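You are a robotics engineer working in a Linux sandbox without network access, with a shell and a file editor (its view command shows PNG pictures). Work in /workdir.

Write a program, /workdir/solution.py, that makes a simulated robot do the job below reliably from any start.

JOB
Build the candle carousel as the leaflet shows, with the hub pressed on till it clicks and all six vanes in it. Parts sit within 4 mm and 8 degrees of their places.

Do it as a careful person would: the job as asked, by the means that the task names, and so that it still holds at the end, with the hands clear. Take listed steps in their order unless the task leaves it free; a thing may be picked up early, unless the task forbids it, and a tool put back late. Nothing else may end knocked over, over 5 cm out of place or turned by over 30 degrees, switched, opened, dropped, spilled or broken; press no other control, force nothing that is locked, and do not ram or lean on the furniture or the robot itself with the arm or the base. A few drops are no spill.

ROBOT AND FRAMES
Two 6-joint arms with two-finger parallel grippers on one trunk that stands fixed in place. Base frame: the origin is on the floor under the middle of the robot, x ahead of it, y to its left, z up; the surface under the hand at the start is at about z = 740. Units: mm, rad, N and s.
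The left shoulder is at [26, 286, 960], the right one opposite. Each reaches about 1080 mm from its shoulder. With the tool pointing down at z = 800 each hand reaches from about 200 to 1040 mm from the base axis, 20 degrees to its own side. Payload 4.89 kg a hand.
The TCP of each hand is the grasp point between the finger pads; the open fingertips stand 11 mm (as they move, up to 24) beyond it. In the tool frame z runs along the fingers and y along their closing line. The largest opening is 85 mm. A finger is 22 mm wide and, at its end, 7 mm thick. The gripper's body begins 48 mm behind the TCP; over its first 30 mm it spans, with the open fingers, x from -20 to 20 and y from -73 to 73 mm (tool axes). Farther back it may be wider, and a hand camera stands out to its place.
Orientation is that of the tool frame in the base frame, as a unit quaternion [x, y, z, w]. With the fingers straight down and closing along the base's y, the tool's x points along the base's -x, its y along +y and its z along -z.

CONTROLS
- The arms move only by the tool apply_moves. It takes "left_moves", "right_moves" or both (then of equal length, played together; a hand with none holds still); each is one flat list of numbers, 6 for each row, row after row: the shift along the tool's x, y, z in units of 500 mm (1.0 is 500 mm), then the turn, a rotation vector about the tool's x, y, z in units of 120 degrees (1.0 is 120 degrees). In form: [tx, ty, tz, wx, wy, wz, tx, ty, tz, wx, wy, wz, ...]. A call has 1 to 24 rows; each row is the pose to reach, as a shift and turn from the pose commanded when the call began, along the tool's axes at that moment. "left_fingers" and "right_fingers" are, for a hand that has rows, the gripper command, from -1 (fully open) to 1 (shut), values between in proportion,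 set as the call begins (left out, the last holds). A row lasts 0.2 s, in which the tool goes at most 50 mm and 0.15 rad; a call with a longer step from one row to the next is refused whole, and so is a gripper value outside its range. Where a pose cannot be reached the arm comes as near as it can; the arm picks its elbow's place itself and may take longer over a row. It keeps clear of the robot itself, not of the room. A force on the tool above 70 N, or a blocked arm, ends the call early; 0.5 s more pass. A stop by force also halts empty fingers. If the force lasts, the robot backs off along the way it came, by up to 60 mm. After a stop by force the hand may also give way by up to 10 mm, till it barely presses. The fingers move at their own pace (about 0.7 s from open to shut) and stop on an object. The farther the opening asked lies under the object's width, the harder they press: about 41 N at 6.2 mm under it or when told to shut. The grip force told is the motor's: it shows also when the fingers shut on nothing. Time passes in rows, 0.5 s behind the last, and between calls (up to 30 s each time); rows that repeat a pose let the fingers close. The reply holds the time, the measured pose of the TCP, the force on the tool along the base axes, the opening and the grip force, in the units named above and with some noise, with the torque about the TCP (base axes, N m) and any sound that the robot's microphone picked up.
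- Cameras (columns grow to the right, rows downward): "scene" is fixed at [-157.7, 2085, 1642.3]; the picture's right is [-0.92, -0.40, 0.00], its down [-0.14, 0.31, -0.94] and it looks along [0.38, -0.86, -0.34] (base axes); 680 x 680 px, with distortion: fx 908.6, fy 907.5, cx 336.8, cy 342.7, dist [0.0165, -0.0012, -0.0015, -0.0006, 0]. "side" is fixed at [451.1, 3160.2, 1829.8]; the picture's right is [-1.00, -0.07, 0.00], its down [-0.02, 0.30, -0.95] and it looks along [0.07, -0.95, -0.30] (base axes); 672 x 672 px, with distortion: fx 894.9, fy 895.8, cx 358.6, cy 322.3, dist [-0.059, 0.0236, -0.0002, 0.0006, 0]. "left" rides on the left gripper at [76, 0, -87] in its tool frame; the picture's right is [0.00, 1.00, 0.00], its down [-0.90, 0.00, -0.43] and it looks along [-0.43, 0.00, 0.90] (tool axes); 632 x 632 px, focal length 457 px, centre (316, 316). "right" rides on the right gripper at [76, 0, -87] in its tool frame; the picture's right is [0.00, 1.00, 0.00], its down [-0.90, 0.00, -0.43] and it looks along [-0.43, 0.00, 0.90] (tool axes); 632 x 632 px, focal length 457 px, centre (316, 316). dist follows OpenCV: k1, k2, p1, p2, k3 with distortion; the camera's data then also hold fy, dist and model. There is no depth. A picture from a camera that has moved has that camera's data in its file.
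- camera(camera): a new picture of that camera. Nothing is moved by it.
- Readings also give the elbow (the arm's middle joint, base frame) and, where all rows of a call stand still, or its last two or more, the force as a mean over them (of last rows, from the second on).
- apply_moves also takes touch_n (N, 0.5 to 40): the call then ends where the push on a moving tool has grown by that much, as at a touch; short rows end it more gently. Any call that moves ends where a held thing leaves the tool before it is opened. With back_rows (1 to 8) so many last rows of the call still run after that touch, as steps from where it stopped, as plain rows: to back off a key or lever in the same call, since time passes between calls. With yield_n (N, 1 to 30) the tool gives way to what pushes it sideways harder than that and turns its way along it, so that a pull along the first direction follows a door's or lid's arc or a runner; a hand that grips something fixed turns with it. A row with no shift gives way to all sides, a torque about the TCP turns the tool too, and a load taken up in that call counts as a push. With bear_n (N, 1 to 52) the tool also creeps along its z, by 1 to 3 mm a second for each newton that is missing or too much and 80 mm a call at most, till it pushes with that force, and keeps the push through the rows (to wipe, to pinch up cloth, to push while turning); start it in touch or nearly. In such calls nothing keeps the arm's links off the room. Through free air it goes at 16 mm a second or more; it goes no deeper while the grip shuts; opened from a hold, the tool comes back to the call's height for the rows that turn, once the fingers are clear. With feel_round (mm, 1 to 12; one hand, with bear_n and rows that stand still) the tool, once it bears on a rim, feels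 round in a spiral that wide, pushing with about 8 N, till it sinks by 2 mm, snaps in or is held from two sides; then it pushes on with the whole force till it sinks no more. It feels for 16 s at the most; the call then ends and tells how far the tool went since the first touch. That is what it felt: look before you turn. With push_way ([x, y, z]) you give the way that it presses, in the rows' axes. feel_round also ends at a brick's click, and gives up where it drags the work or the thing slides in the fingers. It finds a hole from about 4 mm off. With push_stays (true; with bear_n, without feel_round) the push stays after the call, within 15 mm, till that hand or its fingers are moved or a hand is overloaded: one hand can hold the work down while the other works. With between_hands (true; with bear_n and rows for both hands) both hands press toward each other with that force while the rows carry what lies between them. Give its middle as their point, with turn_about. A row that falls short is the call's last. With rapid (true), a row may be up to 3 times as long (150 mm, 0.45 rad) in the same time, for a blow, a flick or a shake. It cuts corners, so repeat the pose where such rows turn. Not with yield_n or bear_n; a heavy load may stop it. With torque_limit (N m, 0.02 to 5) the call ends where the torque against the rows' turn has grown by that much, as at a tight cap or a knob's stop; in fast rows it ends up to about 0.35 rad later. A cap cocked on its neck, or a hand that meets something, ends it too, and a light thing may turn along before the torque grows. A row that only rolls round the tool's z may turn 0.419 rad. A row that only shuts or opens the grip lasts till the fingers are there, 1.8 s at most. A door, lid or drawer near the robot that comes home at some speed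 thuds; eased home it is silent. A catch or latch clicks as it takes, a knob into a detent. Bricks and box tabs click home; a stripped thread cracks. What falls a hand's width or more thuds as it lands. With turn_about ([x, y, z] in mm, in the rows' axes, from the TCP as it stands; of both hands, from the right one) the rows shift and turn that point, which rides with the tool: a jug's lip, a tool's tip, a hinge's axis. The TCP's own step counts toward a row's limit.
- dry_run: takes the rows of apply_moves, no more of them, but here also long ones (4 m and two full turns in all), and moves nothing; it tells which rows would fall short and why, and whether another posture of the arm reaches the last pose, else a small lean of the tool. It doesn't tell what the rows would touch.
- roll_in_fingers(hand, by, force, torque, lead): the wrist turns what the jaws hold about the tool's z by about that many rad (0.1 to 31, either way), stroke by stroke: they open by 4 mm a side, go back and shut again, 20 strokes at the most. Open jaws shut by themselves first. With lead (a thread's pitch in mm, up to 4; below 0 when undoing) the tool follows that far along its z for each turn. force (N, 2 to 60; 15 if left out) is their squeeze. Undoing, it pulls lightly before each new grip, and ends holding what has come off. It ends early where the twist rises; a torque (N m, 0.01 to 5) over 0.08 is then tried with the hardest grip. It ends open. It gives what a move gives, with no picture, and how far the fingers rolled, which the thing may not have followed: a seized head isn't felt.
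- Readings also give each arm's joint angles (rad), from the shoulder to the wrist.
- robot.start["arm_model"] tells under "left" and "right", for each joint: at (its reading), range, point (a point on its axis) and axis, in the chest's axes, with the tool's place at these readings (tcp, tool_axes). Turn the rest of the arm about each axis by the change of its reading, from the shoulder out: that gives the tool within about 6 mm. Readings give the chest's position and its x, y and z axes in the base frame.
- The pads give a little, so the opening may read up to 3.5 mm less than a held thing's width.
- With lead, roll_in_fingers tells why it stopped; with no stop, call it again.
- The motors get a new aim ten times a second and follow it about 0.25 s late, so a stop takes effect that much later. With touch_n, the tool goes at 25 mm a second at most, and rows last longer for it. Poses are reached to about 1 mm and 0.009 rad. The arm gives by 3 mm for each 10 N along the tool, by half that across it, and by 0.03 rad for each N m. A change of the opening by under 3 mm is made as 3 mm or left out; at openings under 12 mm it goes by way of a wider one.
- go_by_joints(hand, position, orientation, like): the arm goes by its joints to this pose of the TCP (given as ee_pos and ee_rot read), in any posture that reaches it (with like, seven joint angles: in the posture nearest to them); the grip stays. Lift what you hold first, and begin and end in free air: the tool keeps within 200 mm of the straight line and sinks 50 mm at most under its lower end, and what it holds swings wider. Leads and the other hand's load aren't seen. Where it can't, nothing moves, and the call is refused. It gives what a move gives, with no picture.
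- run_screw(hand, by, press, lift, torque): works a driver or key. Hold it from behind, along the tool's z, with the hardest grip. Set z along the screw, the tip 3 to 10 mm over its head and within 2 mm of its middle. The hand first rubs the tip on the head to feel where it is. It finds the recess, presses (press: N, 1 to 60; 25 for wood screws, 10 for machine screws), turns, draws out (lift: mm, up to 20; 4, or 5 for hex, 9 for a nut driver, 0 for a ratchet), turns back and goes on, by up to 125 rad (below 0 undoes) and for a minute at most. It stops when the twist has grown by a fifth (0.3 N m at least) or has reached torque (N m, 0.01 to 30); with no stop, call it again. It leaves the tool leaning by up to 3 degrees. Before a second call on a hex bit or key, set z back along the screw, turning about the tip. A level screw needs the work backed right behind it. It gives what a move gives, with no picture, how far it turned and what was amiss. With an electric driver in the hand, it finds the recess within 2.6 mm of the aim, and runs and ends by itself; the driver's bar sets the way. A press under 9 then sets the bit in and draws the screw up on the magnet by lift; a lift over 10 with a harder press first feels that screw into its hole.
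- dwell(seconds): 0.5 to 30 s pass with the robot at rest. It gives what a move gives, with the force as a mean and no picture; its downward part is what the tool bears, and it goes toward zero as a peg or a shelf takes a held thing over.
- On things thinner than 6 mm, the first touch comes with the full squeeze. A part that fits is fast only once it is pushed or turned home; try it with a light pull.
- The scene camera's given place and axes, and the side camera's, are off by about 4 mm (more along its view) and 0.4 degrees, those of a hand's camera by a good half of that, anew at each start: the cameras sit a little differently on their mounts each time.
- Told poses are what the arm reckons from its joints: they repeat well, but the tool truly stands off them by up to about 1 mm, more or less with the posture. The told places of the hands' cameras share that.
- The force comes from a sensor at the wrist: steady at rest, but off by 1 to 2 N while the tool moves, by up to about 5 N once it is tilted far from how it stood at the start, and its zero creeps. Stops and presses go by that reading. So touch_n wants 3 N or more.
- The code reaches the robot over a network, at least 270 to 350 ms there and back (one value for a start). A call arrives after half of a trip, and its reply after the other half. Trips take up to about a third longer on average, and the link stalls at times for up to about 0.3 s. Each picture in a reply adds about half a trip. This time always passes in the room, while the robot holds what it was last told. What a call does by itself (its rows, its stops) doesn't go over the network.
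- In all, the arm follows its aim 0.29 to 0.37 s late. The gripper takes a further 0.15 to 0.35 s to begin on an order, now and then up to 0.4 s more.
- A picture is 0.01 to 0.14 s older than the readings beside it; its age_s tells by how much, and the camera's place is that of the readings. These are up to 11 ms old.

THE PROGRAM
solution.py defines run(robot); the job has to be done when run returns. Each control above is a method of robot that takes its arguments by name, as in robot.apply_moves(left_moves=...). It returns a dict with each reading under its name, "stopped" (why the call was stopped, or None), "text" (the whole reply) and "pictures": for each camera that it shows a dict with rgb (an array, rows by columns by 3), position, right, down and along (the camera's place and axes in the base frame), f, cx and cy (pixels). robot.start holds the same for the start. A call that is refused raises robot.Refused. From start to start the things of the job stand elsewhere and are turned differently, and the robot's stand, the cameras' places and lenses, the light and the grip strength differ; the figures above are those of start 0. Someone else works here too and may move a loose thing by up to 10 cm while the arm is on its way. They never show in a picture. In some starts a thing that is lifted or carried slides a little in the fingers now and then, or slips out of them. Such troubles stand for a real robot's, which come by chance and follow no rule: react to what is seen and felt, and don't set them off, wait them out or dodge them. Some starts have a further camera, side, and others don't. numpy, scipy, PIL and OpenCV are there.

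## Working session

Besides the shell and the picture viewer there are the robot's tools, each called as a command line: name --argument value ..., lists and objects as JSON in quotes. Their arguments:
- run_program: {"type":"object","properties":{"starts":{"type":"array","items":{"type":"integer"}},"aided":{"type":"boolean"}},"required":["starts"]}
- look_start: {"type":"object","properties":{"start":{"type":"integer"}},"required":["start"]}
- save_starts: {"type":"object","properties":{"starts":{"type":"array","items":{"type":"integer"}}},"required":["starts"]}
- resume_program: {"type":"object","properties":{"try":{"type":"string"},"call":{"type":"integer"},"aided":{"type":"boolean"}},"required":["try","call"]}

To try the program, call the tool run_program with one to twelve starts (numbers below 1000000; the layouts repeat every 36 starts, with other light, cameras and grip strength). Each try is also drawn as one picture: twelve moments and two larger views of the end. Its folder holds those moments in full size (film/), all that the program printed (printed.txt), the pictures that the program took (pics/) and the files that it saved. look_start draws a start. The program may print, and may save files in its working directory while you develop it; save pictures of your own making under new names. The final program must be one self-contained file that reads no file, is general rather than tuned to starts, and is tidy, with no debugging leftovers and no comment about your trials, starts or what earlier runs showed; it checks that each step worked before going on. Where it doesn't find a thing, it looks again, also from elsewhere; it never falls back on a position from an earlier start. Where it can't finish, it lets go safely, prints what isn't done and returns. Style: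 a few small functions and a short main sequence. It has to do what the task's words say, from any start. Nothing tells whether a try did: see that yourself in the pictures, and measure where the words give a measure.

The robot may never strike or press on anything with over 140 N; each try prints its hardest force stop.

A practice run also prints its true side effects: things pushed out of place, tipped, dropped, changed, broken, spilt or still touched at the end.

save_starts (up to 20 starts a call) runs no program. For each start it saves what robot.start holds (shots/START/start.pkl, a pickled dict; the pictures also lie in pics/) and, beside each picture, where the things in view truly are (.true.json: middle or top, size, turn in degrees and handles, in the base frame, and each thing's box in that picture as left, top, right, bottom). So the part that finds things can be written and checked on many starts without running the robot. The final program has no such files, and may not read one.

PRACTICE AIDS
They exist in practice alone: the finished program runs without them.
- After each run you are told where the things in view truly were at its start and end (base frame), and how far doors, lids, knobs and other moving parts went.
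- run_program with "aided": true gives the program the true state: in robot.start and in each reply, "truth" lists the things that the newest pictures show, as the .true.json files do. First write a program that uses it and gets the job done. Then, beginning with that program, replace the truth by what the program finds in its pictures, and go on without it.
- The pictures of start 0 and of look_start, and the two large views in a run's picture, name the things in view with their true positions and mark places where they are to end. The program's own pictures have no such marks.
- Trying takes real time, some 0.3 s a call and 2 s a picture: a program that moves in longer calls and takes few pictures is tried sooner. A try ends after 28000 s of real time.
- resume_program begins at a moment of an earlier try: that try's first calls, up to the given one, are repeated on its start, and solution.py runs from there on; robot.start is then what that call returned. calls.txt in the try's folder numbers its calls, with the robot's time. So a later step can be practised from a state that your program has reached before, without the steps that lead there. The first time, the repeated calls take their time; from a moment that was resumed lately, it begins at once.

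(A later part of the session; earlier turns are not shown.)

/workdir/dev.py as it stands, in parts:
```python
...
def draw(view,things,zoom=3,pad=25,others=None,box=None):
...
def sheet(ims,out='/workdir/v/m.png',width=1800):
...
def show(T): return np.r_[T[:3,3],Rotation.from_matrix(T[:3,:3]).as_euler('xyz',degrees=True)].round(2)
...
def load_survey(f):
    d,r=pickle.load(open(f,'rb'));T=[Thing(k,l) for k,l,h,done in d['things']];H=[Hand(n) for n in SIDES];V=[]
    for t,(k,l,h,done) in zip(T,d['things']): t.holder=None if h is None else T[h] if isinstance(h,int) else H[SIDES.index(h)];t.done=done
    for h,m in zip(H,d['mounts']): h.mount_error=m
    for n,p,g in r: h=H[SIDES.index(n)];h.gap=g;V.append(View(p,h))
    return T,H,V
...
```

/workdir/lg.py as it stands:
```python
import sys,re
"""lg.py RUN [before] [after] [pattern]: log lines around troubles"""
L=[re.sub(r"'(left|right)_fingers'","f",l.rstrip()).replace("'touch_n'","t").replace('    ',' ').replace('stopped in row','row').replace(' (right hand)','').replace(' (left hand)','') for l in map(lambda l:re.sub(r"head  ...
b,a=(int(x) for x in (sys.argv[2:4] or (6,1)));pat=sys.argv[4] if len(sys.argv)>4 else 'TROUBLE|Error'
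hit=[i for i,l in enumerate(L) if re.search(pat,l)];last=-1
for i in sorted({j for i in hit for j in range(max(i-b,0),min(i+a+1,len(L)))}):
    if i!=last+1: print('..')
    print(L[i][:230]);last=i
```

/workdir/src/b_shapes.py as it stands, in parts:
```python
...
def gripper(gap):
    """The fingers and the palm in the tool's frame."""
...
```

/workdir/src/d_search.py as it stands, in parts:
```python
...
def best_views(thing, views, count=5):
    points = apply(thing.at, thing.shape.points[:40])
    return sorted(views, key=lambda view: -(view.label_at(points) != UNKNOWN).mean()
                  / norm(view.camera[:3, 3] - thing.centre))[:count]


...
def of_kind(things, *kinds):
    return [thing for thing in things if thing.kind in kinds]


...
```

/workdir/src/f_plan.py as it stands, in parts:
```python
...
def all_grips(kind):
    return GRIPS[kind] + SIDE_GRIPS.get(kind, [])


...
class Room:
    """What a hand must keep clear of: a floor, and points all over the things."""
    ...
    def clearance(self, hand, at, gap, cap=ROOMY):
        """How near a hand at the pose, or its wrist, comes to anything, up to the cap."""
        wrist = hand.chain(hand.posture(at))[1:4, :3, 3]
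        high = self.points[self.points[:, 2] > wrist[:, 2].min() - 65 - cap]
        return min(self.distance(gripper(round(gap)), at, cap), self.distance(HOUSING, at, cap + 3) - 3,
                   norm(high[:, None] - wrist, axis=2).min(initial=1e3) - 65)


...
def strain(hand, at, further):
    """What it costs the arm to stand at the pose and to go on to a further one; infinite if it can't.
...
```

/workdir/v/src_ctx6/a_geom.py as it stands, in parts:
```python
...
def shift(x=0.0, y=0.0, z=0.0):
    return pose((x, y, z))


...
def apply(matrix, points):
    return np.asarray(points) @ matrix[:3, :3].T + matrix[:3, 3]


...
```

run_program --starts '[12,41,42,43,44,45,47,49,50,51,52,53]'

```text
start 12: the program ran to its end; ended at 1072 s after 542 calls; force stops 0; side effects: none; picture: runs/018_start12/film.png
truly, at the start (base frame, mm): carousel base middle [750.0, -10.0, 762.0], turned -90.0 degrees; carousel turntable middle [567.0, -202.0, 835.0], turned -92.0 degrees; wooden tree middle [705.0, -510.0, 772.0], turned -13.0 degrees; wooden tree middle [824.0, -496.0, 772.0], turned 88.0 degrees; wooden snowman middle [905.0, -44.0, 772.0], turned 113.0 degrees; turned post middle [780.0, -212.0, 819.0], turned -78.0 degrees; red candle middle [726.0, -224.0, 780.0], turned -78.0 degrees; turned post middle [792.0, -266.0, 819.0], turned -78.0 degrees; red candle middle [737.0, -277.0, 780.0], turned -78.0 degrees; turned post middle [803.0, -320.0, 819.0], turned -78.0 degrees; red candle middle [748.0, -331.0, 780.0], turned -78.0 degrees; turned post middle [815.0, -373.0, 819.0], turned -78.0 degrees; red candle middle [760.0, -385.0, 780.0], turned -78.0 degrees; cross yoke middle [827.0, 238.0, 746.0], turned 108.0 degrees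; fan vane middle [580.0, 504.0, 751.0], turned 72.0 degrees; fan vane middle [608.0, 321.0, 765.0], turned -2.0 degrees
truly, at the end (base frame, mm): carousel base middle [750.0, -10.0, 762.0], turned -90.0 degrees; carousel turntable middle [750.0, -10.0, 843.0], turned -92.0 degrees; wooden tree middle [715.0, -8.0, 816.0], turned -1.0 degrees; wooden tree middle [767.0, -41.0, 816.0], turned -138.0 degrees; wooden snowman middle [770.0, 20.0, 816.0], turned 57.0 degrees; turned post middle [694.0, -66.0, 825.0], turned -60.0 degrees; red candle middle [670.0, -10.0, 804.0], turned -15.0 degrees; turned post middle [693.0, 46.0, 825.0], turned -44.0 degrees; red candle middle [750.0, -90.0, 804.0], turned -46.0 degrees; turned post middle [806.0, -67.0, 825.0], turned -60.0 degrees; red candle middle [750.0, 70.0, 804.0], turned -90.0 degrees; turned post middle [807.0, 47.0, 825.0], turned -46.0 degrees; red candle middle [830.0, -10.0, 804.0], turned -106.0 degrees; cross yoke middle [750.0, -10.0, 889.0], turned 45.0 degrees; fan vane middle [794.0, -64.0, 932.0], turned -52.0 degrees; fan vane middle [819.0, 0.0, 932.0], turned 8.0 degrees
Trying again: the vane sticks in its slot
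Trying again: no way was found to fetch a vane
Trying again: no way was found to fetch a vane
Trying again: no way was found to fetch a vane
Trying again: no way was found to fetch a vane
Trying again: no way was found to fetch a vane
Trying again: no way was found to fetch a vane
Trying again: no way was found to fetch a vane
Not in place: vane
done 19 real 4244

start 41: the program ran to its end; ended at 1088 s after 592 calls; force stops 0; side effects: none; picture: runs/018_start41/film.png
truly, at the start (base frame, mm): carousel base middle [700.0, 40.0, 762.0], turned -90.0 degrees; carousel turntable middle [574.0, -174.0, 835.0], turned 90.0 degrees; wooden tree middle [685.0, -377.0, 772.0], turned 98.0 degrees; wooden tree middle [871.0, -340.0, 772.0], turned -69.0 degrees; wooden snowman middle [579.0, -311.0, 772.0], turned 33.0 degrees; turned post middle [800.0, -196.0, 819.0], turned -88.0 degrees; red candle middle [744.0, -197.0, 780.0], turned -88.0 degrees; turned post middle [802.0, -251.0, 819.0], turned -88.0 degrees; red candle middle [746.0, -252.0, 780.0], turned -88.0 degrees; turned post middle [804.0, -306.0, 819.0], turned -88.0 degrees; red candle middle [748.0, -307.0, 780.0], turned -88.0 degrees; turned post middle [805.0, -360.0, 819.0], turned -88.0 degrees; red candle middle [749.0, -362.0, 780.0], turned -88.0 degrees; cross yoke middle [750.0, 287.0, 746.0], turned -50.0 degrees; fan vane middle [615.0, 466.0, 753.0], turned 172.0 degrees; fan vane middle [608.0, 391.0, 765.0], turned -6.0 degrees
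truly, at the end (base frame, mm): carousel base middle [700.0, 40.0, 762.0], turned -90.0 degrees; carousel turntable middle [700.0, 40.0, 843.0], turned 105.0 degrees; wooden tree middle [691.0, 6.0, 816.0], turned 163.0 degrees; wooden tree middle [675.0, 65.0, 816.0], turned 141.0 degrees; wooden snowman middle [735.0, 49.0, 817.0], turned 36.0 degrees; turned post middle [643.0, -17.0, 825.0], turned -62.0 degrees; red candle middle [620.0, 40.0, 804.0], turned -16.0 degrees; turned post middle [643.0, 96.0, 825.0], turned 2.0 degrees; red candle middle [701.0, -40.0, 804.0], turned -44.0 degrees; turned post middle [757.0, -17.0, 825.0], turned -125.0 degrees; red candle middle [700.0, 120.0, 804.0], turned -104.0 degrees; turned post middle [756.0, 96.0, 825.0], turned -49.0 degrees; red candle middle [780.0, 40.0, 804.0], turned 1.0 degrees; cross yoke middle [700.0, 40.0, 889.0], turned -135.0 degrees; fan vane middle [639.0, 74.0, 932.0], turned 151.0 degrees; fan vane middle [641.0, 5.0, 933.0], turned -149.0 degrees
Trying again: the candle sticks in its slot
Trying again: the candle sticks in its slot
Trying again: the post sticks in its slot
Trying again: the post sticks in its slot
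The carousel is built.
done 20 real 4262

start 42: the program ran to its end; ended at 1037 s after 550 calls; force stops 0; side effects: none; picture: runs/018_start42/film.png
truly, at the start (base frame, mm): carousel base middle [688.0, -89.0, 762.0], turned -113.0 degrees; carousel turntable middle [464.0, -149.0, 827.0], turned -78.0 degrees; wooden tree middle [591.0, -304.0, 772.0], turned 59.0 degrees; wooden tree middle [663.0, -529.0, 772.0], turned -53.0 degrees; wooden snowman middle [491.0, -459.0, 772.0], turned -28.0 degrees; turned post middle [744.0, -290.0, 819.0], turned -90.0 degrees; red candle middle [688.0, -290.0, 780.0], turned -90.0 degrees; turned post middle [744.0, -345.0, 819.0], turned -90.0 degrees; red candle middle [688.0, -345.0, 780.0], turned -90.0 degrees; turned post middle [744.0, -400.0, 819.0], turned -90.0 degrees; red candle middle [688.0, -400.0, 780.0], turned -90.0 degrees; turned post middle [744.0, -455.0, 819.0], turned -90.0 degrees; red candle middle [688.0, -455.0, 780.0], turned -90.0 degrees; cross yoke middle [714.0, 188.0, 746.0], turned 18.0 degrees; fan vane middle [586.0, 424.0, 751.0], turned -10.0 degrees; fan vane middle [416.0, 357.0, 751.0], turned 53.0 degrees
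truly, at the end (base frame, mm): carousel base middle [688.0, -89.0, 762.0], turned -113.0 degrees; carousel turntable middle [688.0, -88.0, 843.0], turned -53.0 degrees; wooden tree middle [660.0, -110.0, 816.0], turned 83.0 degrees; wooden tree middle [684.0, -53.0, 816.0], turned -108.0 degrees; wooden snowman middle [722.0, -103.0, 816.0], turned -50.0 degrees; turned post middle [613.0, -119.0, 825.0], turned -67.0 degrees; red candle middle [656.0, -162.0, 804.0], turned -9.0 degrees; turned post middle [718.0, -162.0, 825.0], turned -84.0 degrees; red candle middle [614.0, -57.0, 804.0], turned -69.0 degrees; turned post middle [658.0, -14.0, 825.0], turned -53.0 degrees; red candle middle [761.0, -120.0, 804.0], turned 52.0 degrees; turned post middle [761.0, -58.0, 825.0], turned -53.0 degrees; red candle middle [719.0, -15.0, 804.0], turned -113.0 degrees; cross yoke middle [688.0, -89.0, 889.0], turned -158.0 degrees; fan vane middle [757.0, -99.0, 932.0], turned -9.0 degrees; fan vane middle [416.0, 357.0, 751.0], turned 53.0 degrees
Trying again: the yoke slipped out of the fingers
Trying again: no way was found to fetch a vane
Trying again: no way was found to fetch a vane
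Trying again: no way was found to fetch a vane
Trying again: no way was found to fetch a vane
Trying again: no way was found to fetch a vane
Trying again: no way was found to fetch a vane
Trying again: no way was found to fetch a vane
Not in place: vane
done 19 real 3978

start 43: the program ran to its end; ended at 895 s after 463 calls; force stops 0; side effects: none; picture: runs/018_start43/film.png
truly, at the start (base frame, mm): carousel base middle [654.0, -130.0, 762.0], turned 176.0 degrees; carousel turntable middle [498.0, -365.0, 835.0], turned -73.0 degrees; wooden tree middle [817.0, -278.0, 772.0], turned -28.0 degrees; wooden tree middle [453.0, -173.0, 772.0], turned 85.0 degrees; wooden snowman middle [707.0, -556.0, 772.0], turned -4.0 degrees; turned post middle [676.0, -313.0, 819.0], turned -90.0 degrees; red candle middle [620.0, -313.0, 780.0], turned -90.0 degrees; turned post middle [676.0, -368.0, 819.0], turned -90.0 degrees; red candle middle [620.0, -368.0, 780.0], turned -90.0 degrees; turned post middle [676.0, -423.0, 819.0], turned -90.0 degrees; red candle middle [620.0, -423.0, 780.0], turned -90.0 degrees; turned post middle [676.0, -478.0, 819.0], turned -90.0 degrees; red candle middle [620.0, -478.0, 780.0], turned -90.0 degrees; cross yoke middle [701.0, 122.0, 746.0], turned -68.0 degrees; fan vane middle [611.0, 376.0, 751.0], turned -1.0 degrees; fan vane middle [527.0, 252.0, 765.0], turned -1.0 degrees
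truly, at the end (base frame, mm): carousel base middle [654.0, -130.0, 762.0], turned 176.0 degrees; carousel turntable middle [654.0, -130.0, 843.0], turned -50.0 degrees; wooden tree middle [648.0, -95.0, 816.0], turned -79.0 degrees; wooden tree middle [627.0, -153.0, 816.0], turned 97.0 degrees; wooden snowman middle [688.0, -142.0, 817.0], turned 9.0 degrees; turned post middle [593.0, -183.0, 825.0], turned -82.0 degrees; red candle middle [574.0, -125.0, 804.0], turned -34.0 degrees; turned post middle [602.0, -70.0, 825.0], turned -49.0 degrees; red candle middle [648.0, -210.0, 804.0], turned -65.0 degrees; turned post middle [706.0, -191.0, 825.0], turned -65.0 degrees; red candle middle [660.0, -51.0, 804.0], turned -155.0 degrees; turned post middle [714.0, -78.0, 825.0], turned -33.0 degrees; red candle middle [734.0, -136.0, 804.0], turned -109.0 degrees; cross yoke middle [654.0, -131.0, 889.0], turned -49.0 degrees; fan vane middle [614.0, -187.0, 932.0], turned -125.0 degrees; fan vane middle [684.0, -193.0, 932.0], turned -65.0 degrees
Trying again: the post sticks in its slot
The carousel is built.
done 20 real 3746

start 44: the program ran to its end; ended at 1406 s after 780 calls; force stops 0; side effects: none; picture: runs/018_start44/film.png
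truly, at the start (base frame, mm): carousel base middle [763.0, 98.0, 762.0], turned -70.0 degrees; carousel turntable middle [532.0, -143.0, 820.0], turned -165.0 degrees; wooden tree middle [708.0, -86.0, 772.0], turned 49.0 degrees; wooden tree middle [889.0, -249.0, 772.0], turned 128.0 degrees; wooden snowman middle [702.0, -177.0, 772.0], turned 6.0 degrees; turned post middle [818.0, -117.0, 819.0], turned -90.0 degrees; red candle middle [762.0, -118.0, 780.0], turned -90.0 degrees; turned post middle [818.0, -173.0, 819.0], turned -90.0 degrees; red candle middle [762.0, -173.0, 780.0], turned -90.0 degrees; turned post middle [818.0, -228.0, 819.0], turned -90.0 degrees; red candle middle [762.0, -228.0, 780.0], turned -90.0 degrees; turned post middle [818.0, -283.0, 819.0], turned -90.0 degrees; red candle middle [762.0, -283.0, 780.0], turned -90.0 degrees; cross yoke middle [908.0, 413.0, 746.0], turned -4.0 degrees; fan vane middle [612.0, 632.0, 751.0], turned 160.0 degrees; fan vane middle [625.0, 463.0, 765.0], turned 0.0 degrees
truly, at the end (base frame, mm): carousel base middle [763.0, 98.0, 762.0], turned -70.0 degrees; carousel turntable middle [763.0, 98.0, 843.0], turned -159.0 degrees; wooden tree middle [741.0, 70.0, 816.0], turned 75.0 degrees; wooden tree middle [751.0, 131.0, 816.0], turned -31.0 degrees; wooden snowman middle [798.0, 92.0, 817.0], turned 17.0 degrees; turned post middle [730.0, 25.0, 825.0], turned -53.0 degrees; red candle middle [687.0, 70.0, 804.0], turned -10.0 degrees; turned post middle [690.0, 131.0, 825.0], turned -56.0 degrees; red candle middle [790.0, 23.0, 804.0], turned -9.0 degrees; turned post middle [836.0, 65.0, 825.0], turned -87.0 degrees; red candle middle [735.0, 173.0, 804.0], turned -147.0 degrees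; turned post middle [796.0, 171.0, 825.0], turned -58.0 degrees; red candle middle [838.0, 126.0, 804.0], turned -175.0 degrees; cross yoke middle [763.0, 98.0, 889.0], turned -115.0 degrees; fan vane middle [771.0, 29.0, 932.0], turned -84.0 degrees; fan vane middle [700.0, 126.0, 932.0], turned 156.0 degrees
Trying again: the candle sticks in its slot
Trying again: the candle sticks in its slot
Trying again: the post sticks in its slot
Trying again: the post sticks in its slot
Trying again: the yoke slipped out of the fingers
Trying again: the vane sticks in its slot
Trying again: the vane sticks in its slot
Trying again: the vane sticks in its slot
The carousel is built.
done 20 real 5285

start 45: the program ran to its end; ended at 955 s after 488 calls; force stops 0; side effects: none; picture: runs/018_start45/film.png
truly, at the start (base frame, mm): carousel base middle [509.0, 71.0, 762.0], turned 84.0 degrees; carousel turntable middle [431.0, -122.0, 820.0], turned -170.0 degrees; wooden tree middle [809.0, -219.0, 772.0], turned -15.0 degrees; wooden tree middle [491.0, -424.0, 772.0], turned 111.0 degrees; wooden snowman middle [609.0, -141.0, 772.0], turned -34.0 degrees; turned post middle [726.0, -165.0, 819.0], turned -88.0 degrees; red candle middle [670.0, -167.0, 780.0], turned -88.0 degrees; turned post middle [728.0, -220.0, 819.0], turned -88.0 degrees; red candle middle [672.0, -222.0, 780.0], turned -88.0 degrees; turned post middle [730.0, -275.0, 819.0], turned -88.0 degrees; red candle middle [674.0, -277.0, 780.0], turned -88.0 degrees; turned post middle [732.0, -330.0, 819.0], turned -88.0 degrees; red candle middle [676.0, -332.0, 780.0], turned -88.0 degrees; cross yoke middle [817.0, 325.0, 746.0], turned -174.0 degrees; fan vane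 middle [645.0, 428.0, 751.0], turned 25.0 degrees; fan vane middle [420.0, 366.0, 751.0], turned -110.0 degrees
truly, at the end (base frame, mm): carousel base middle [509.0, 71.0, 762.0], turned 84.0 degrees; carousel turntable middle [510.0, 71.0, 843.0], turned -171.0 degrees; wooden tree middle [482.0, 49.0, 816.0], turned -81.0 degrees; wooden tree middle [543.0, 58.0, 816.0], turned -92.0 degrees; wooden snowman middle [504.0, 107.0, 817.0], turned 68.0 degrees; turned post middle [446.0, 21.0, 825.0], turned -52.0 degrees; red candle middle [500.0, -8.0, 804.0], turned -81.0 degrees; turned post middle [559.0, 9.0, 825.0], turned -67.0 degrees; red candle middle [429.0, 80.0, 804.0], turned -49.0 degrees; turned post middle [460.0, 134.0, 825.0], turned -52.0 degrees; turned post middle [572.0, 121.0, 825.0], turned -36.0 degrees; red candle middle [517.0, 150.0, 804.0], turned -96.0 degrees; cross yoke middle [510.0, 71.0, 889.0], turned 129.0 degrees; fan vane middle [520.0, 3.0, 932.0], turned -81.0 degrees; fan vane middle [563.0, 115.0, 932.0], turned 39.0 degrees; fan vane middle [574.0, 46.0, 932.0], turned -21.0 degrees
Trying again: the candle sticks in its slot
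The carousel is built.
done 20 real 3723

start 47: the program ran to its end; ended at 998 s after 499 calls; force stops 0; side effects: none; picture: runs/018_start47/film.png
truly, at the start (base frame, mm): carousel base middle [704.0, 20.0, 762.0], turned -178.0 degrees; carousel turntable middle [552.0, -228.0, 820.0], turned -64.0 degrees; wooden tree middle [510.0, -324.0, 772.0], turned 125.0 degrees; wooden tree middle [718.0, -439.0, 772.0], turned 170.0 degrees; wooden snowman middle [600.0, -351.0, 772.0], turned 88.0 degrees; turned post middle [720.0, -155.0, 819.0], turned -82.0 degrees; red candle middle [664.0, -163.0, 780.0], turned -82.0 degrees; turned post middle [727.0, -210.0, 819.0], turned -82.0 degrees; red candle middle [672.0, -217.0, 780.0], turned -82.0 degrees; turned post middle [735.0, -264.0, 819.0], turned -82.0 degrees; red candle middle [679.0, -272.0, 780.0], turned -82.0 degrees; turned post middle [742.0, -319.0, 819.0], turned -82.0 degrees; red candle middle [687.0, -326.0, 780.0], turned -82.0 degrees; cross yoke middle [694.0, 273.0, 746.0], turned -34.0 degrees; fan vane middle [560.0, 521.0, 751.0], turned -93.0 degrees; fan vane middle [699.0, 455.0, 751.0], turned -35.0 degrees
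truly, at the end (base frame, mm): carousel base middle [704.0, 20.0, 762.0], turned -178.0 degrees; carousel turntable middle [704.0, 20.0, 843.0], turned 30.0 degrees; wooden tree middle [722.0, -11.0, 816.0], turned -114.0 degrees; wooden tree middle [668.0, 19.0, 816.0], turned -159.0 degrees; wooden snowman middle [722.0, 51.0, 817.0], turned 135.0 degrees; turned post middle [649.0, -38.0, 825.0], turned -73.0 degrees; red candle middle [624.0, 17.0, 804.0], turned -73.0 degrees; turned post middle [645.0, 74.0, 825.0], turned -60.0 degrees; red candle middle [707.0, -60.0, 804.0], turned -58.0 degrees; turned post middle [762.0, -34.0, 825.0], turned -58.0 degrees; red candle middle [701.0, 100.0, 804.0], turned -118.0 degrees; turned post middle [758.0, 79.0, 825.0], turned -42.0 degrees; red candle middle [783.0, 23.0, 804.0], turned -103.0 degrees; cross yoke middle [703.0, 20.0, 889.0], turned -43.0 degrees; fan vane middle [721.0, 87.0, 932.0], turned 75.0 degrees; fan vane middle [771.0, 38.0, 932.0], turned 15.0 degrees
Trying again: the vane has to be moved into the open first
The carousel is built.
done 20 real 3834

start 49: the program ran to its end; ended at 1017 s after 550 calls; force stops 0; side effects: none; picture: runs/018_start49/film.png
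truly, at the start (base frame, mm): carousel base middle [629.0, -50.0, 762.0], turned -96.0 degrees; carousel turntable middle [483.0, -317.0, 835.0], turned -22.0 degrees; wooden tree middle [774.0, -355.0, 772.0], turned 76.0 degrees; wooden tree middle [472.0, -470.0, 772.0], turned -134.0 degrees; wooden snowman middle [772.0, -2.0, 772.0], turned -159.0 degrees; turned post middle [676.0, -237.0, 819.0], turned -97.0 degrees; red candle middle [621.0, -230.0, 780.0], turned -97.0 degrees; turned post middle [669.0, -292.0, 819.0], turned -97.0 degrees; red candle middle [613.0, -285.0, 780.0], turned -97.0 degrees; turned post middle [662.0, -346.0, 819.0], turned -97.0 degrees; red candle middle [606.0, -339.0, 780.0], turned -97.0 degrees; turned post middle [655.0, -401.0, 819.0], turned -97.0 degrees; red candle middle [599.0, -394.0, 780.0], turned -97.0 degrees; cross yoke middle [705.0, 239.0, 746.0], turned -62.0 degrees; fan vane middle [544.0, 464.0, 751.0], turned -158.0 degrees; fan vane middle [524.0, 334.0, 765.0], turned 4.0 degrees
truly, at the end (base frame, mm): carousel base middle [629.0, -50.0, 762.0], turned -96.0 degrees; carousel turntable middle [630.0, -50.0, 843.0], turned 9.0 degrees; wooden tree middle [635.0, -85.0, 816.0], turned 111.0 degrees; wooden tree middle [597.0, -37.0, 816.0], turned -110.0 degrees; wooden snowman middle [657.0, -28.0, 817.0], turned -161.0 degrees; turned post middle [567.0, -100.0, 825.0], turned -84.0 degrees; red candle middle [550.0, -41.0, 804.0], turned -67.0 degrees; turned post middle [579.0, 12.0, 825.0], turned -69.0 degrees; red candle middle [621.0, -130.0, 804.0], turned -66.0 degrees; turned post middle [680.0, -113.0, 825.0], turned -143.0 degrees; red candle middle [638.0, 30.0, 804.0],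 turned -111.0 degrees; turned post middle [692.0, 0.0, 825.0], turned -67.0 degrees; red candle middle [709.0, -59.0, 804.0], turned -111.0 degrees; cross yoke middle [630.0, -50.0, 889.0], turned -141.0 degrees; fan vane middle [640.0, -118.0, 932.0], turned -81.0 degrees; fan vane middle [619.0, 19.0, 932.0], turned 99.0 degrees
Trying again: the post sticks in its slot
The carousel is built.
done 20 real 4058

start 50: the program ran to its end; ended at 982 s after 489 calls; force stops 0; side effects: none; picture: runs/018_start50/film.png
truly, at the start (base frame, mm): carousel base middle [690.0, 56.0, 762.0], turned -90.0 degrees; carousel turntable middle [487.0, -143.0, 835.0], turned -62.0 degrees; wooden tree middle [613.0, -179.0, 772.0], turned 172.0 degrees; wooden tree middle [618.0, -280.0, 772.0], turned 7.0 degrees; wooden snowman middle [516.0, -265.0, 772.0], turned -103.0 degrees; turned post middle [755.0, -145.0, 819.0], turned -96.0 degrees; red candle middle [699.0, -139.0, 780.0], turned -96.0 degrees; turned post middle [749.0, -200.0, 819.0], turned -96.0 degrees; red candle middle [693.0, -194.0, 780.0], turned -96.0 degrees; turned post middle [744.0, -254.0, 819.0], turned -96.0 degrees; red candle middle [688.0, -249.0, 780.0], turned -96.0 degrees; turned post middle [738.0, -309.0, 819.0], turned -96.0 degrees; red candle middle [682.0, -303.0, 780.0], turned -96.0 degrees; cross yoke middle [728.0, 299.0, 746.0], turned -10.0 degrees; fan vane middle [547.0, 422.0, 765.0], turned 0.0 degrees; fan vane middle [727.0, 494.0, 751.0], turned 32.0 degrees
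truly, at the end (base frame, mm): carousel base middle [690.0, 56.0, 762.0], turned -90.0 degrees; carousel turntable middle [690.0, 56.0, 843.0], turned -31.0 degrees; wooden tree middle [673.0, 87.0, 816.0], turned 169.0 degrees; wooden tree middle [672.0, 26.0, 816.0], turned 52.0 degrees; wooden snowman middle [726.0, 55.0, 816.0], turned -69.0 degrees; turned post middle [634.0, 0.0, 825.0], turned -75.0 degrees; red candle middle [610.0, 55.0, 804.0], turned -60.0 degrees; turned post middle [633.0, 113.0, 825.0], turned -104.0 degrees; red candle middle [690.0, -24.0, 804.0], turned -45.0 degrees; turned post middle [746.0, -1.0, 825.0], turned -91.0 degrees; red candle middle [689.0, 136.0, 804.0], turned -135.0 degrees; turned post middle [746.0, 113.0, 825.0], turned -60.0 degrees; red candle middle [769.0, 56.0, 804.0], turned -105.0 degrees; cross yoke middle [690.0, 56.0, 889.0], turned -45.0 degrees; fan vane middle [690.0, 125.0, 933.0], turned 90.0 degrees; fan vane middle [690.0, -13.0, 932.0], turned -90.0 degrees
Trying again: the post sticks in its slot
The carousel is built.
done 20 real 3905

start 51: the program ran to its end; ended at 1071 s after 540 calls; force stops 0; side effects: none; picture: runs/018_start51/film.png
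truly, at the start (base frame, mm): carousel base middle [701.0, 24.0, 762.0], turned -97.0 degrees; carousel turntable middle [513.0, -47.0, 827.0], turned -100.0 degrees; wooden tree middle [558.0, -362.0, 772.0], turned 138.0 degrees; wooden tree middle [625.0, -417.0, 772.0], turned 89.0 degrees; wooden snowman middle [863.0, -115.0, 772.0], turned -127.0 degrees; turned post middle [750.0, -153.0, 819.0], turned -78.0 degrees; red candle middle [695.0, -164.0, 780.0], turned -78.0 degrees; turned post middle [761.0, -207.0, 819.0], turned -78.0 degrees; red candle middle [706.0, -218.0, 780.0], turned -78.0 degrees; turned post middle [772.0, -261.0, 819.0], turned -78.0 degrees; red candle middle [717.0, -272.0, 780.0], turned -78.0 degrees; turned post middle [783.0, -315.0, 819.0], turned -78.0 degrees; red candle middle [728.0, -326.0, 780.0], turned -78.0 degrees; cross yoke middle [744.0, 282.0, 746.0], turned -55.0 degrees; fan vane middle [586.0, 445.0, 765.0], turned -1.0 degrees; fan vane middle [579.0, 562.0, 751.0], turned 131.0 degrees
truly, at the end (base frame, mm): carousel base middle [701.0, 24.0, 762.0], turned -97.0 degrees; carousel turntable middle [701.0, 25.0, 843.0], turned -83.0 degrees; wooden tree middle [722.0, -3.0, 816.0], turned -80.0 degrees; wooden tree middle [666.0, 20.0, 816.0], turned 127.0 degrees; wooden snowman middle [715.0, 58.0, 817.0], turned -86.0 degrees; turned post middle [638.0, -25.0, 825.0], turned -8.0 degrees; red candle middle [621.0, 33.0, 804.0], turned -66.0 degrees; turned post middle [651.0, 86.0, 825.0], turned -143.0 degrees; red candle middle [691.0, -55.0, 804.0], turned -66.0 degrees; turned post middle [751.0, -39.0, 825.0], turned -50.0 degrees; red candle middle [710.0, 104.0, 804.0], turned -128.0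 degrees; turned post middle [763.0, 74.0, 825.0], turned -52.0 degrees; red candle middle [780.0, 15.0, 804.0], turned -112.0 degrees; cross yoke middle [700.0, 24.0, 889.0], turned -141.0 degrees; fan vane middle [680.0, 91.0, 932.0], turned 107.0 degrees; fan vane middle [748.0, 76.0, 933.0], turned 47.0 degrees
Trying again: the post sticks in its slot
Trying again: the post sticks in its slot
Trying again: the vane sticks in its slot
The carousel is built.
done 20 real 4045

start 52: the program ran to its end; ended at 982 s after 506 calls; force stops 0; side effects: none; picture: runs/018_start52/film.png
truly, at the start (base frame, mm): carousel base middle [619.0, -18.0, 762.0], turned -85.0 degrees; carousel turntable middle [434.0, -205.0, 820.0], turned 99.0 degrees; wooden tree middle [663.0, -455.0, 772.0], turned 144.0 degrees; wooden tree middle [873.0, -464.0, 772.0], turned -179.0 degrees; wooden snowman middle [770.0, -165.0, 772.0], turned -79.0 degrees; turned post middle [698.0, -208.0, 819.0], turned -107.0 degrees; red candle middle [645.0, -191.0, 780.0], turned -107.0 degrees; turned post middle [682.0, -260.0, 819.0], turned -107.0 degrees; red candle middle [628.0, -244.0, 780.0], turned -107.0 degrees; turned post middle [665.0, -313.0, 819.0], turned -107.0 degrees; red candle middle [612.0, -296.0, 780.0], turned -107.0 degrees; turned post middle [649.0, -365.0, 819.0], turned -107.0 degrees; red candle middle [596.0, -349.0, 780.0], turned -107.0 degrees; cross yoke middle [740.0, 245.0, 746.0], turned -85.0 degrees; fan vane middle [465.0, 510.0, 751.0], turned 61.0 degrees; fan vane middle [519.0, 349.0, 765.0], turned 0.0 degrees
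truly, at the end (base frame, mm): carousel base middle [619.0, -18.0, 762.0], turned -85.0 degrees; carousel turntable middle [619.0, -19.0, 843.0], turned 124.0 degrees; wooden tree middle [622.0, -54.0, 816.0], turned -137.0 degrees; wooden tree middle [587.0, -3.0, 816.0], turned -174.0 degrees; wooden snowman middle [649.0, 2.0, 817.0], turned -59.0 degrees; turned post middle [567.0, -79.0, 825.0], turned -88.0 degrees; red candle middle [539.0, -25.0, 804.0], turned -56.0 degrees; turned post middle [558.0, 34.0, 825.0], turned -71.0 degrees; red candle middle [625.0, -98.0, 804.0], turned -40.0 degrees; turned post middle [680.0, -70.0, 825.0], turned -41.0 degrees; red candle middle [612.0, 62.0, 804.0], turned -101.0 degrees; turned post middle [671.0, 43.0, 825.0], turned -100.0 degrees; red candle middle [699.0, -12.0, 804.0], turned -160.0 degrees; cross yoke middle [620.0, -19.0, 889.0], turned -130.0 degrees; fan vane middle [567.0, 27.0, 933.0], turned 139.0 degrees; fan vane middle [554.0, -41.0, 932.0], turned -161.0 degrees
Trying again: the post sticks in its slot
Trying again: the post sticks in its slot
Trying again: the fingers did not shut on the yoke
The carousel is built.
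done 20 real 3665

start 53: the program ran to its end; ended at 1166 s after 587 calls; force stops 0; side effects: none; picture: runs/018_start53/film.png
truly, at the start (base frame, mm): carousel base middle [695.0, 13.0, 762.0], turned 3.0 degrees; carousel turntable middle [443.0, -78.0, 820.0], turned -13.0 degrees; wooden tree middle [559.0, -399.0, 772.0], turned -153.0 degrees; wooden tree middle [687.0, -397.0, 772.0], turned -50.0 degrees; wooden snowman middle [819.0, -357.0, 772.0], turned -158.0 degrees; turned post middle [652.0, -145.0, 819.0], turned -66.0 degrees; red candle middle [601.0, -167.0, 780.0], turned -66.0 degrees; turned post middle [674.0, -195.0, 819.0], turned -66.0 degrees; red candle middle [623.0, -218.0, 780.0], turned -66.0 degrees; turned post middle [697.0, -245.0, 819.0], turned -66.0 degrees; red candle middle [645.0, -268.0, 780.0], turned -66.0 degrees; turned post middle [719.0, -296.0, 819.0], turned -66.0 degrees; red candle middle [668.0, -318.0, 780.0], turned -66.0 degrees; cross yoke middle [676.0, 291.0, 746.0], turned -45.0 degrees; fan vane middle [447.0, 494.0, 751.0], turned 31.0 degrees; fan vane middle [570.0, 542.0, 751.0], turned 94.0 degrees
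truly, at the end (base frame, mm): carousel base middle [695.0, 13.0, 762.0], turned 3.0 degrees; carousel turntable middle [695.0, 13.0, 843.0], turned 3.0 degrees; wooden tree middle [664.0, 29.0, 816.0], turned -135.0 degrees; wooden tree middle [697.0, -23.0, 816.0], turned 59.0 degrees; wooden snowman middle [725.0, 32.0, 817.0], turned -136.0 degrees; turned post middle [642.0, -47.0, 825.0], turned -56.0 degrees; red candle middle [616.0, 8.0, 804.0], turned -13.0 degrees; turned post middle [636.0, 66.0, 825.0], turned -37.0 degrees; red candle middle [700.0, -67.0, 804.0], turned 21.0 degrees; turned post middle [754.0, -40.0, 825.0], turned -53.0 degrees; red candle middle [690.0, 92.0, 804.0], turned -69.0 degrees; turned post middle [748.0, 72.0, 825.0], turned -31.0 degrees; red candle middle [775.0, 18.0, 804.0], turned -161.0 degrees; cross yoke middle [695.0, 13.0, 889.0], turned -132.0 degrees; fan vane middle [664.0, -49.0, 932.0], turned -117.0 degrees; fan vane middle [727.0, 74.0, 932.0], turned 63.0 degrees
Trying again: the candle sticks in its slot
Trying again: the candle sticks in its slot
Trying again: the candle sticks in its slot
Trying again: the post sticks in its slot
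The carousel is built.
done 20 real 4597
```

```bash
cd /workdir
cut -c1-220 v/sim_a.txt | grep -E '!!!|SETDOWN|TIGHT|LIMIT|Error|LONG'; wc -l v/sim_a.txt; for s in 12 41 44; do python3 lg.py 018_start$s 9 0 'TROUBLE.*sticks' | grep -v ' err' | cut -c1-110 | head -14; done
```

```text
1 [817. -21.] 22s cpu 600s H27:2> vaR15:3 H27:5> vaR15:4 H8:6> vaR-15:5 H27:2> vaR0:4 vaL0:10 LIMIT-3 LIMIT-3 vaL-15:8
6 [689. -88.] 23s cpu 529s H27:2> vaR15:2 H27:2> vaR15:3 vaL0:2 vaR0:4 vaR0:5 !!! no way was found to fetch a vane (1 left)
10 [854.  56.] 31s cpu 556s H8:6> vaR15:4 vaL0:5 vaL0:8 vaL-15:6 vaL-15:9 vaL-15:12 LIMIT-3 LIMIT-3
11 [704.  21.] 79s cpu 662s H27:2> vaR15:3 H8:6> vaR0:2 H8:6> vaR0:5 vaL0:3 vaL0:5 SETDOWN H27:2> vaR15:6
12 [750.  -9.] 42s cpu 535s H8:6> vaR0:2 H8:6> vaR0:2 vaL0:3 vaL0:5 vaL0:6 !!! no way was found to fetch a vane (1 left)
19 [800.  38.] 18s cpu 584s H8:6> vaL0:3 H27:1> vaR15:4 H8:6> vaR15:6 vaL0:6 vaL0:9 LIMIT-4 LIMIT-4 vaL0:10 LIMIT-4 LIMIT-4
30 [780. -66.] 53s cpu 613s H27:2> vaR15:3 H8:6> vaR0:2 vaR0:3 vaL0:7 vaL-15:8 SETDOWN H8:6> vaR0:7
36 v/sim_a.txt
..
[386 738s] mv l 4  (577.2 321.0 852.7) F(0.6 0.9 -0.2) gap 12.0
[387 740s] dwell   {'seconds': 1}
[388 743s] mv l 2 {t: 6} (577.0 320.8 793.3) F(0.7 -0.2 1.1) gap 12.0
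[389 745s] mv l 1 {f: 0.39} (576.9 320.8 793.3) F(1.1 0.0 1.2) gap 26.0
[390 746s] mv l 2  (576.6 321.0 853.2) F(1.0 0.5 0.2) gap 26.0
[390 746s] TROUBLE the vane sticks in its slot
..
[91 186s] mv r 3  (750.5 -361.2 863.4) F(-0.4 0.5 0.1) gap 13.7
[92 188s] dwell   {'seconds': 1}
[93 191s] mv r 2 {t: 6} (751.0 -361.5 803.9) F(-0.6 0.1 0.6) gap 13.7
[94 192s] mv r 1 {f: 0.35} (751.0 -361.6 804.0) F(-0.5 0.2 0.7) gap 27.5
[95 194s] mv r 2  (750.4 -361.5 863.9) F(-0.6 0.3 0.1) gap 27.5
[95 194s] TROUBLE the candle sticks in its slot
..
[153 301s] mv r 3  (744.9 -252.8 863.5) F(0.4 0.7 -0.2) gap 14.0
[154 303s] dwell   {'seconds': 1}
[155 306s] mv r 2 {t: 6} (744.4 -251.9 803.4) F(0.3 0.5 0.5) gap 14.0
[156 308s] mv r 1 {f: 0.34} (744.5 -251.8 803.4) F(0.3 0.2 0.6) gap 27.5
[157 309s] mv r 2  (744.6 -252.2 863.2) F(0.2 0.6 -0.2) gap 27.5
[157 309s] TROUBLE the candle sticks in its slot
..
[130 261s] mv l 4  (758.5 -226.8 863.3) F(0.4 -0.2 -1.3) gap 13.9
[131 263s] dwell   {'seconds': 1}
[132 267s] mv l 2 {t: 6} (758.6 -227.0 803.4) F(-0.5 -0.2 0.7) gap 13.9
[133 268s] mv l 1 {f: 0.34} (758.6 -227.0 803.3) F(-0.6 0.0 1.1) gap 27.5
[134 270s] mv l 2  (758.9 -226.8 863.0) F(-0.4 -0.3 -0.3) gap 27.5
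[134 270s] TROUBLE the candle sticks in its slot
..
[177 354s] mv r 4  (760.3 -172.6 864.4) F(0.2 0.4 -1.2) gap 13.9
[178 356s] dwell   {'seconds': 1}
[179 359s] mv r 2 {t: 6} (760.4 -172.9 805.1) F(1.1 0.5 0.4) gap 13.9
[180 361s] mv r 1 {f: 0.34} (760.4 -172.9 805.0) F(0.2 0.5 0.4) gap 28.6
[181 362s] mv r 2  (760.3 -172.8 865.2) F(0.4 -0.2 -0.4) gap 28.6
[181 362s] TROUBLE the candle sticks in its slot
```

```bash
cd /workdir && for s in 12 42; do python3 lg.py 018_start$s 0 0 'TROUBLE|found|NONE' | cut -c1-200 | tail -n +2| head -16; done; python3 lg.py 018_start42 12 2 'TROUBLE.*yoke' | grep -v ' err' | cut -c1-190;  python3 lg.py 018_start44 12 2 'TROUBLE.*yoke' | grep -v ' err' | cut -c1-190; python3 lg.py 018_start52 12 2 'TROUBLE.*yoke' | grep -v ' err' | cut -c1-190
```

```text
[19 24s] found 24 done 0 [] ['block'] (0.5 0.8 0.1 -3.9 3.5 -2.7) (-2.2 -0.8 -1.3 -3.4 -2.6 -2.4)
..
[273 513s] plan vane (566.7 457.9 746.5 -80.8 -4.6 72.0) 0.0s NONE
..
[310 586s] plan vane (621.1 49.2 746.6 -80.4 -4.8 158.2) 0.0s NONE
[310 586s] plan vane (621.1 49.2 746.6 -80.4 -4.8 158.2) 0.6s NONE
[310 586s] plan vane (563.8 -7.2 746.6 -80.5 -5.0 -87.7) 0.0s NONE
..
[338 646s] plan vane (621.1 49.2 746.6 -80.4 -4.8 158.2) 0.0s NONE
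[338 646s] plan vane (621.1 49.2 746.6 -80.4 -4.8 158.2) 0.6s NONE
..
[355 679s] plan vane (621.1 49.2 746.6 -80.4 -4.8 158.2) 0.0s NONE
[355 679s] plan vane (621.1 49.2 746.6 -80.4 -4.8 158.2) 0.8s NONE
..
[381 723s] plan vane (621.1 49.2 746.6 -80.4 -4.8 158.2) 0.0s NONE
[381 723s] plan vane (621.1 49.2 746.6 -80.4 -4.8 158.2) 0.8s NONE
[19 23s] found 25 done 0 [] [] (2.9 -0.1 -0.9 0.1 4.0 0.6) (-0.4 -1.5 3.4 0.8 0.3 -3.4)
..
[241 438s] TROUBLE the yoke slipped out of the fingers
..
[260 462s] found 25 done 12 [('yoke', '(721 190 740 0 0 18)', np.float64(0.72))] [] (2.9 -0.1 -0.9 0.1 4.0 0.6) (-0.4 -1.5 3.4 0.8 0.3 -3.4)
..
[307 569s] plan vane (537.3 430.1 746.0 -80.8 -5.0 -9.7) 0.0s NONE
..
[346 649s] plan vane (458.0 -37.1 746.3 -80.3 -4.8 90.7) 0.0s NONE
..
[374 706s] plan vane (388.4 317.4 742.6 -103.6 -10.9 53.4) 0.0s NONE
[374 706s] plan vane (388.4 317.4 742.6 -103.6 -10.9 53.4) 0.4s NONE
..
[393 748s] plan vane (388.4 317.4 742.6 -103.6 -10.9 53.4) 0.0s NONE
[393 748s] plan vane (388.4 317.4 742.6 -103.6 -10.9 53.4) 0.4s NONE
..
..
[234 426s] mv r 16 {f: 0.11} (683.2 179.1 824.9) F(-0.4 0.3 -0.1) gap 38.0
[235 426s]   fit#135 yoke 0.74  d (0.1 0.4 -0.4 0.1 -0.1 0.1) at (714.5 188.9 739.5 0.0 -0.0 17.9)
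[236 430s] mv r 3 {t: 5} (683.4 178.2 765.3) F(-0.1 0.4 0.3) gap 38.0
[237 432s] mv r 1 {f: 1.0} (683.4 178.2 765.3) F(-0.2 0.4 0.4) gap 24.0
[238 433s] mv r 3  (684.0 178.6 825.9) F(0.1 0.0 -0.6) gap 24.0
[239 433s]   fit#136 yoke 0.59  d (-0.5 -0.3 -0.5 -0.2 -0.1 -0.1) at (714.7 188.4 800.3 0.0 0.1 18.1)
[240 436s] mv r 14  (689.0 157.4 950.3) F(-0.1 0.9 -0.2) gap 0.0 STOP heard: thud | row 5: the held thing left the tool; the commanded pose is now the measured one
[241 438s] dwell   {'seconds': 1}
[241 438s] TROUBLE the yoke slipped out of the fingers
[242 440s] mv lr 6  (420.5 559.0 1099.9) F(1.0 -0.2 -0.4) gap 25.6
[243 444s] mv lr 12 {f: -1.0, f: -1.0} (467.2 165.5 1085.6) F(0.2 0.2 -0.9) gap 85.2
..
[358 677s] mv r 24  (417.9 -559.5 1100.4) F(0.9 0.2 -0.3) gap 32.0
[359 678s] mv r 3  (420.1 -560.7 1100.2) F(0.3 0.0 -0.2) gap 32.0
[360 684s] mv l 21 {f: 0.11} (877.5 417.2 825.6) F(-0.1 -0.9 0.7) gap 37.7
[361 684s]   fit#139 yoke 0.80  d (0.1 -0.0 0.1 0.1 0.0 0.1) at (909.0 414.2 740.0 -0.0 -0.0 -4.0)
[362 688s] mv l 3 {t: 5} (876.4 415.5 765.0) F(-2.1 -0.2 0.2) gap 37.7
[363 690s] mv l 1 {f: 1.0} (876.3 415.4 765.1) F(-1.8 -0.7 0.3) gap 24.1
[364 691s] mv l 3  (876.4 415.5 825.0) F(-0.8 -0.3 -0.5) gap 0.0 STOP row 3: the held thing left the tool; the commanded pose is now the measured one
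[365 693s] dwell   {'seconds': 1}
[365 693s] TROUBLE the yoke slipped out of the fingers
[366 695s] mv lr 7  (875.6 414.8 1085.1) F(-1.1 -0.8 -0.1) gap 0.0
[367 699s] mv lr 13 {f: -1.0, f: -1.0} (537.8 137.0 1084.1) F(-0.2 0.3 -0.4) gap 85.3
..
[280 542s] mv l 21 {f: 0.11} (772.7 248.5 825.3) F(0.0 0.0 -0.1) gap 38.0
[281 542s]   fit#123 yoke 0.79  d (-0.3 -0.3 -0.5 0.1 0.2 0.0) at (740.3 246.0 739.7 0.1 -0.1 4.7)
[282 546s] mv l 3 {t: 5} (770.9 248.3 765.0) F(0.3 -0.6 0.5) gap 38.0
[283 548s] mv l 1 {f: 1.0} (770.9 248.4 765.1) F(0.1 -0.6 0.3) gap 0.0
[284 549s] mv l 1 {f: 0.11} (770.9 248.4 765.1) F(-0.1 -0.6 0.3) gap 38.0
[285 551s] mv l 2  (771.6 248.8 825.0) F(0.3 -0.4 -0.7) gap 38.0
[285 551s] TROUBLE the fingers did not shut on the yoke
[286 553s] mv lr 7  (771.8 249.0 1085.5) F(0.6 -0.5 0.1) gap 38.0
[287 556s] mv lr 12 {f: -1.0, f: -1.0} (528.2 167.9 1085.3) F(0.3 -0.3 -0.1) gap 85.2
```

```bash
cd /workdir && for s in 44 52; do python3 lg.py 018_start$s 0 0 'found.*yoke' | cut -c1-150; done; python3 lg.py 018_start12 0 0 'found|plan.*NONE' | grep -v '^\.\.' | tail -4 | cut -c1-200; ls runs/018_start12/state* runs/018_start42/state* | tr '\n' ' ' | sed 's/runs.018_start//g'; cat > t_tmp.py <<'E'
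from dev import *
ims=[]
for r in ('018_start12','018_start42'):
    f=sorted(glob.glob(f'runs/{r}/survey*.pkl'),key=lambda f:int(f.split('survey')[1][:-4]))[-1]
    T,H,V=load_survey(f);t,=[t for t in of_kind(T,'vane') if not t.done]
    for v in best_views(t,V,2): ims.append(draw(v,[t],2.2,pad=70,others=T))
    room=Room(T)
    print(r,show(t.at))
    res=[]
    for h in H:
        for g in all_grips('vane'):
            tool=t.at@g.tool;s=strain(h,tool,shift(z=60)@tool)
            if s<99:
                gap=g.width+SPARE_GAP
                res.append((round(room.clearance(h,tool,gap),1),round(apply(tool,gripper(round(gap)).corners)[:,2].min()-TABLE,1),round(Room(T,-1e9).clearance(h,tool,gap),1),h.side,g.width,round(s,1),tool[:3,2].round(2).tolist()))
    for x in sorted(res,key=lambda x:-min(x[1]*2,x[2]))[:7]: print('  ',*x)
sheet(ims)
E
python3 t_tmp.py
```

```text
..
[384 718s] found 25 done 12 [('yoke', '(908 414 740 0 0 -5)', np.float64(0.76))] [] (2.7 -0.9 2.8 1.8 4.5 2.5) (0.9 -1.1 0.9 9.1 1.0 -2.5)
..
[304 576s] found 25 done 12 [('yoke', '(732 327 740 0 0 5)', np.float64(0.7))] [] (0.0 -1.1 -0.2 -2.8 0.4 1.2) (-0.9 -0.2 5.0 0.1 0.7 1.6)
[540 1048s] plan vane (621.0 49.1 746.0 -80.7 -4.8 158.2) 1.1s NONE
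[540 1048s] plan vane (621.0 49.1 746.0 -80.7 -4.8 158.2) 0.0s NONE
[540 1048s] plan vane (621.0 49.1 746.0 -80.7 -4.8 158.2) 1.1s NONE
[540 1048s] TROUBLE no way was found to fetch a vane
12/state109.pkl 12/state125.pkl 12/state141.pkl 12/state157.pkl 12/state173.pkl 12/state189.pkl 12/state19.pkl 12/state205.pkl 12/state222.pkl 12/state238.pkl 12/state257.pkl 12/state273.pkl 12/state310.pkl 12/state338.pkl 12/state355.pkl 12/state36.pkl 12/state381.pkl 12/state409.pkl 12/state426.pkl 12/state445.pkl 12/state464.pkl 12/state483.pkl 12/state502.pkl 12/state521.pkl 12/state540.pkl 12/state73.pkl 12/state92.pkl 42/state102.pkl 42/state119.pkl 42/state135.pkl 42/state151.pkl 42/state185.pkl 42/state19.pkl 42/state201.pkl 42/state217.pkl 42/state233.pkl 42/state260.pkl 42/state280.pkl 42/state307.pkl 42/state346.pkl 42/state36.pkl 42/state374.pkl 42/state393.pkl 42/state418.pkl 42/state434.pkl 42/state453.pkl 42/state472.pkl 42/state491.pkl 42/state510.pkl 42/state529.pkl 42/state54.pkl 42/state548.pkl 42/state70.pkl 42/state86.pkl 018_start12 [621.16  49.07 746.24 -80.19  -4.85 158.07]
   -1.5 0.3 -1.5 left 27 0.4 [0.02, -0.19, -0.98]
   -1.5 0.3 -1.5 right 27 1.3 [0.02, -0.19, -0.98]
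   -1.5 -1.2 -1.5 left 27 0.4 [0.02, -0.19, -0.98]
   -1.5 -1.2 -1.5 right 27 1.3 [0.02, -0.19, -0.98]
   0 -2.5 7.5 left 27 0.7 [0.26, -0.27, -0.93]
   0 -2.5 7.5 right 27 1.7 [0.26, -0.27, -0.93]
   -1.5 -2.6 -1.5 left 27 0.4 [0.02, -0.19, -0.98]
018_start42 [ 388.49  317.97  742.62 -103.13  -10.75   53.18]
   0 0.3 3.9 right 8 1.8 [0.21, 0.07, -0.97]
   0 0.3 3.9 right 8 2.0 [0.21, 0.07, -0.97]
   0 -0.1 3.5 right 8 2.8 [0.7, -0.38, -0.6]
   0 -0.1 3.5 right 8 3.7 [0.7, -0.38, -0.6]
   0 -1.0 5.1 left 8 3.0 [0.0, 0.23, -0.97]
   0 -1.0 5.1 left 8 0.9 [0.0, 0.23, -0.97]
   0 -1.0 5.1 right 8 2.0 [0.0, 0.23, -0.97]
```

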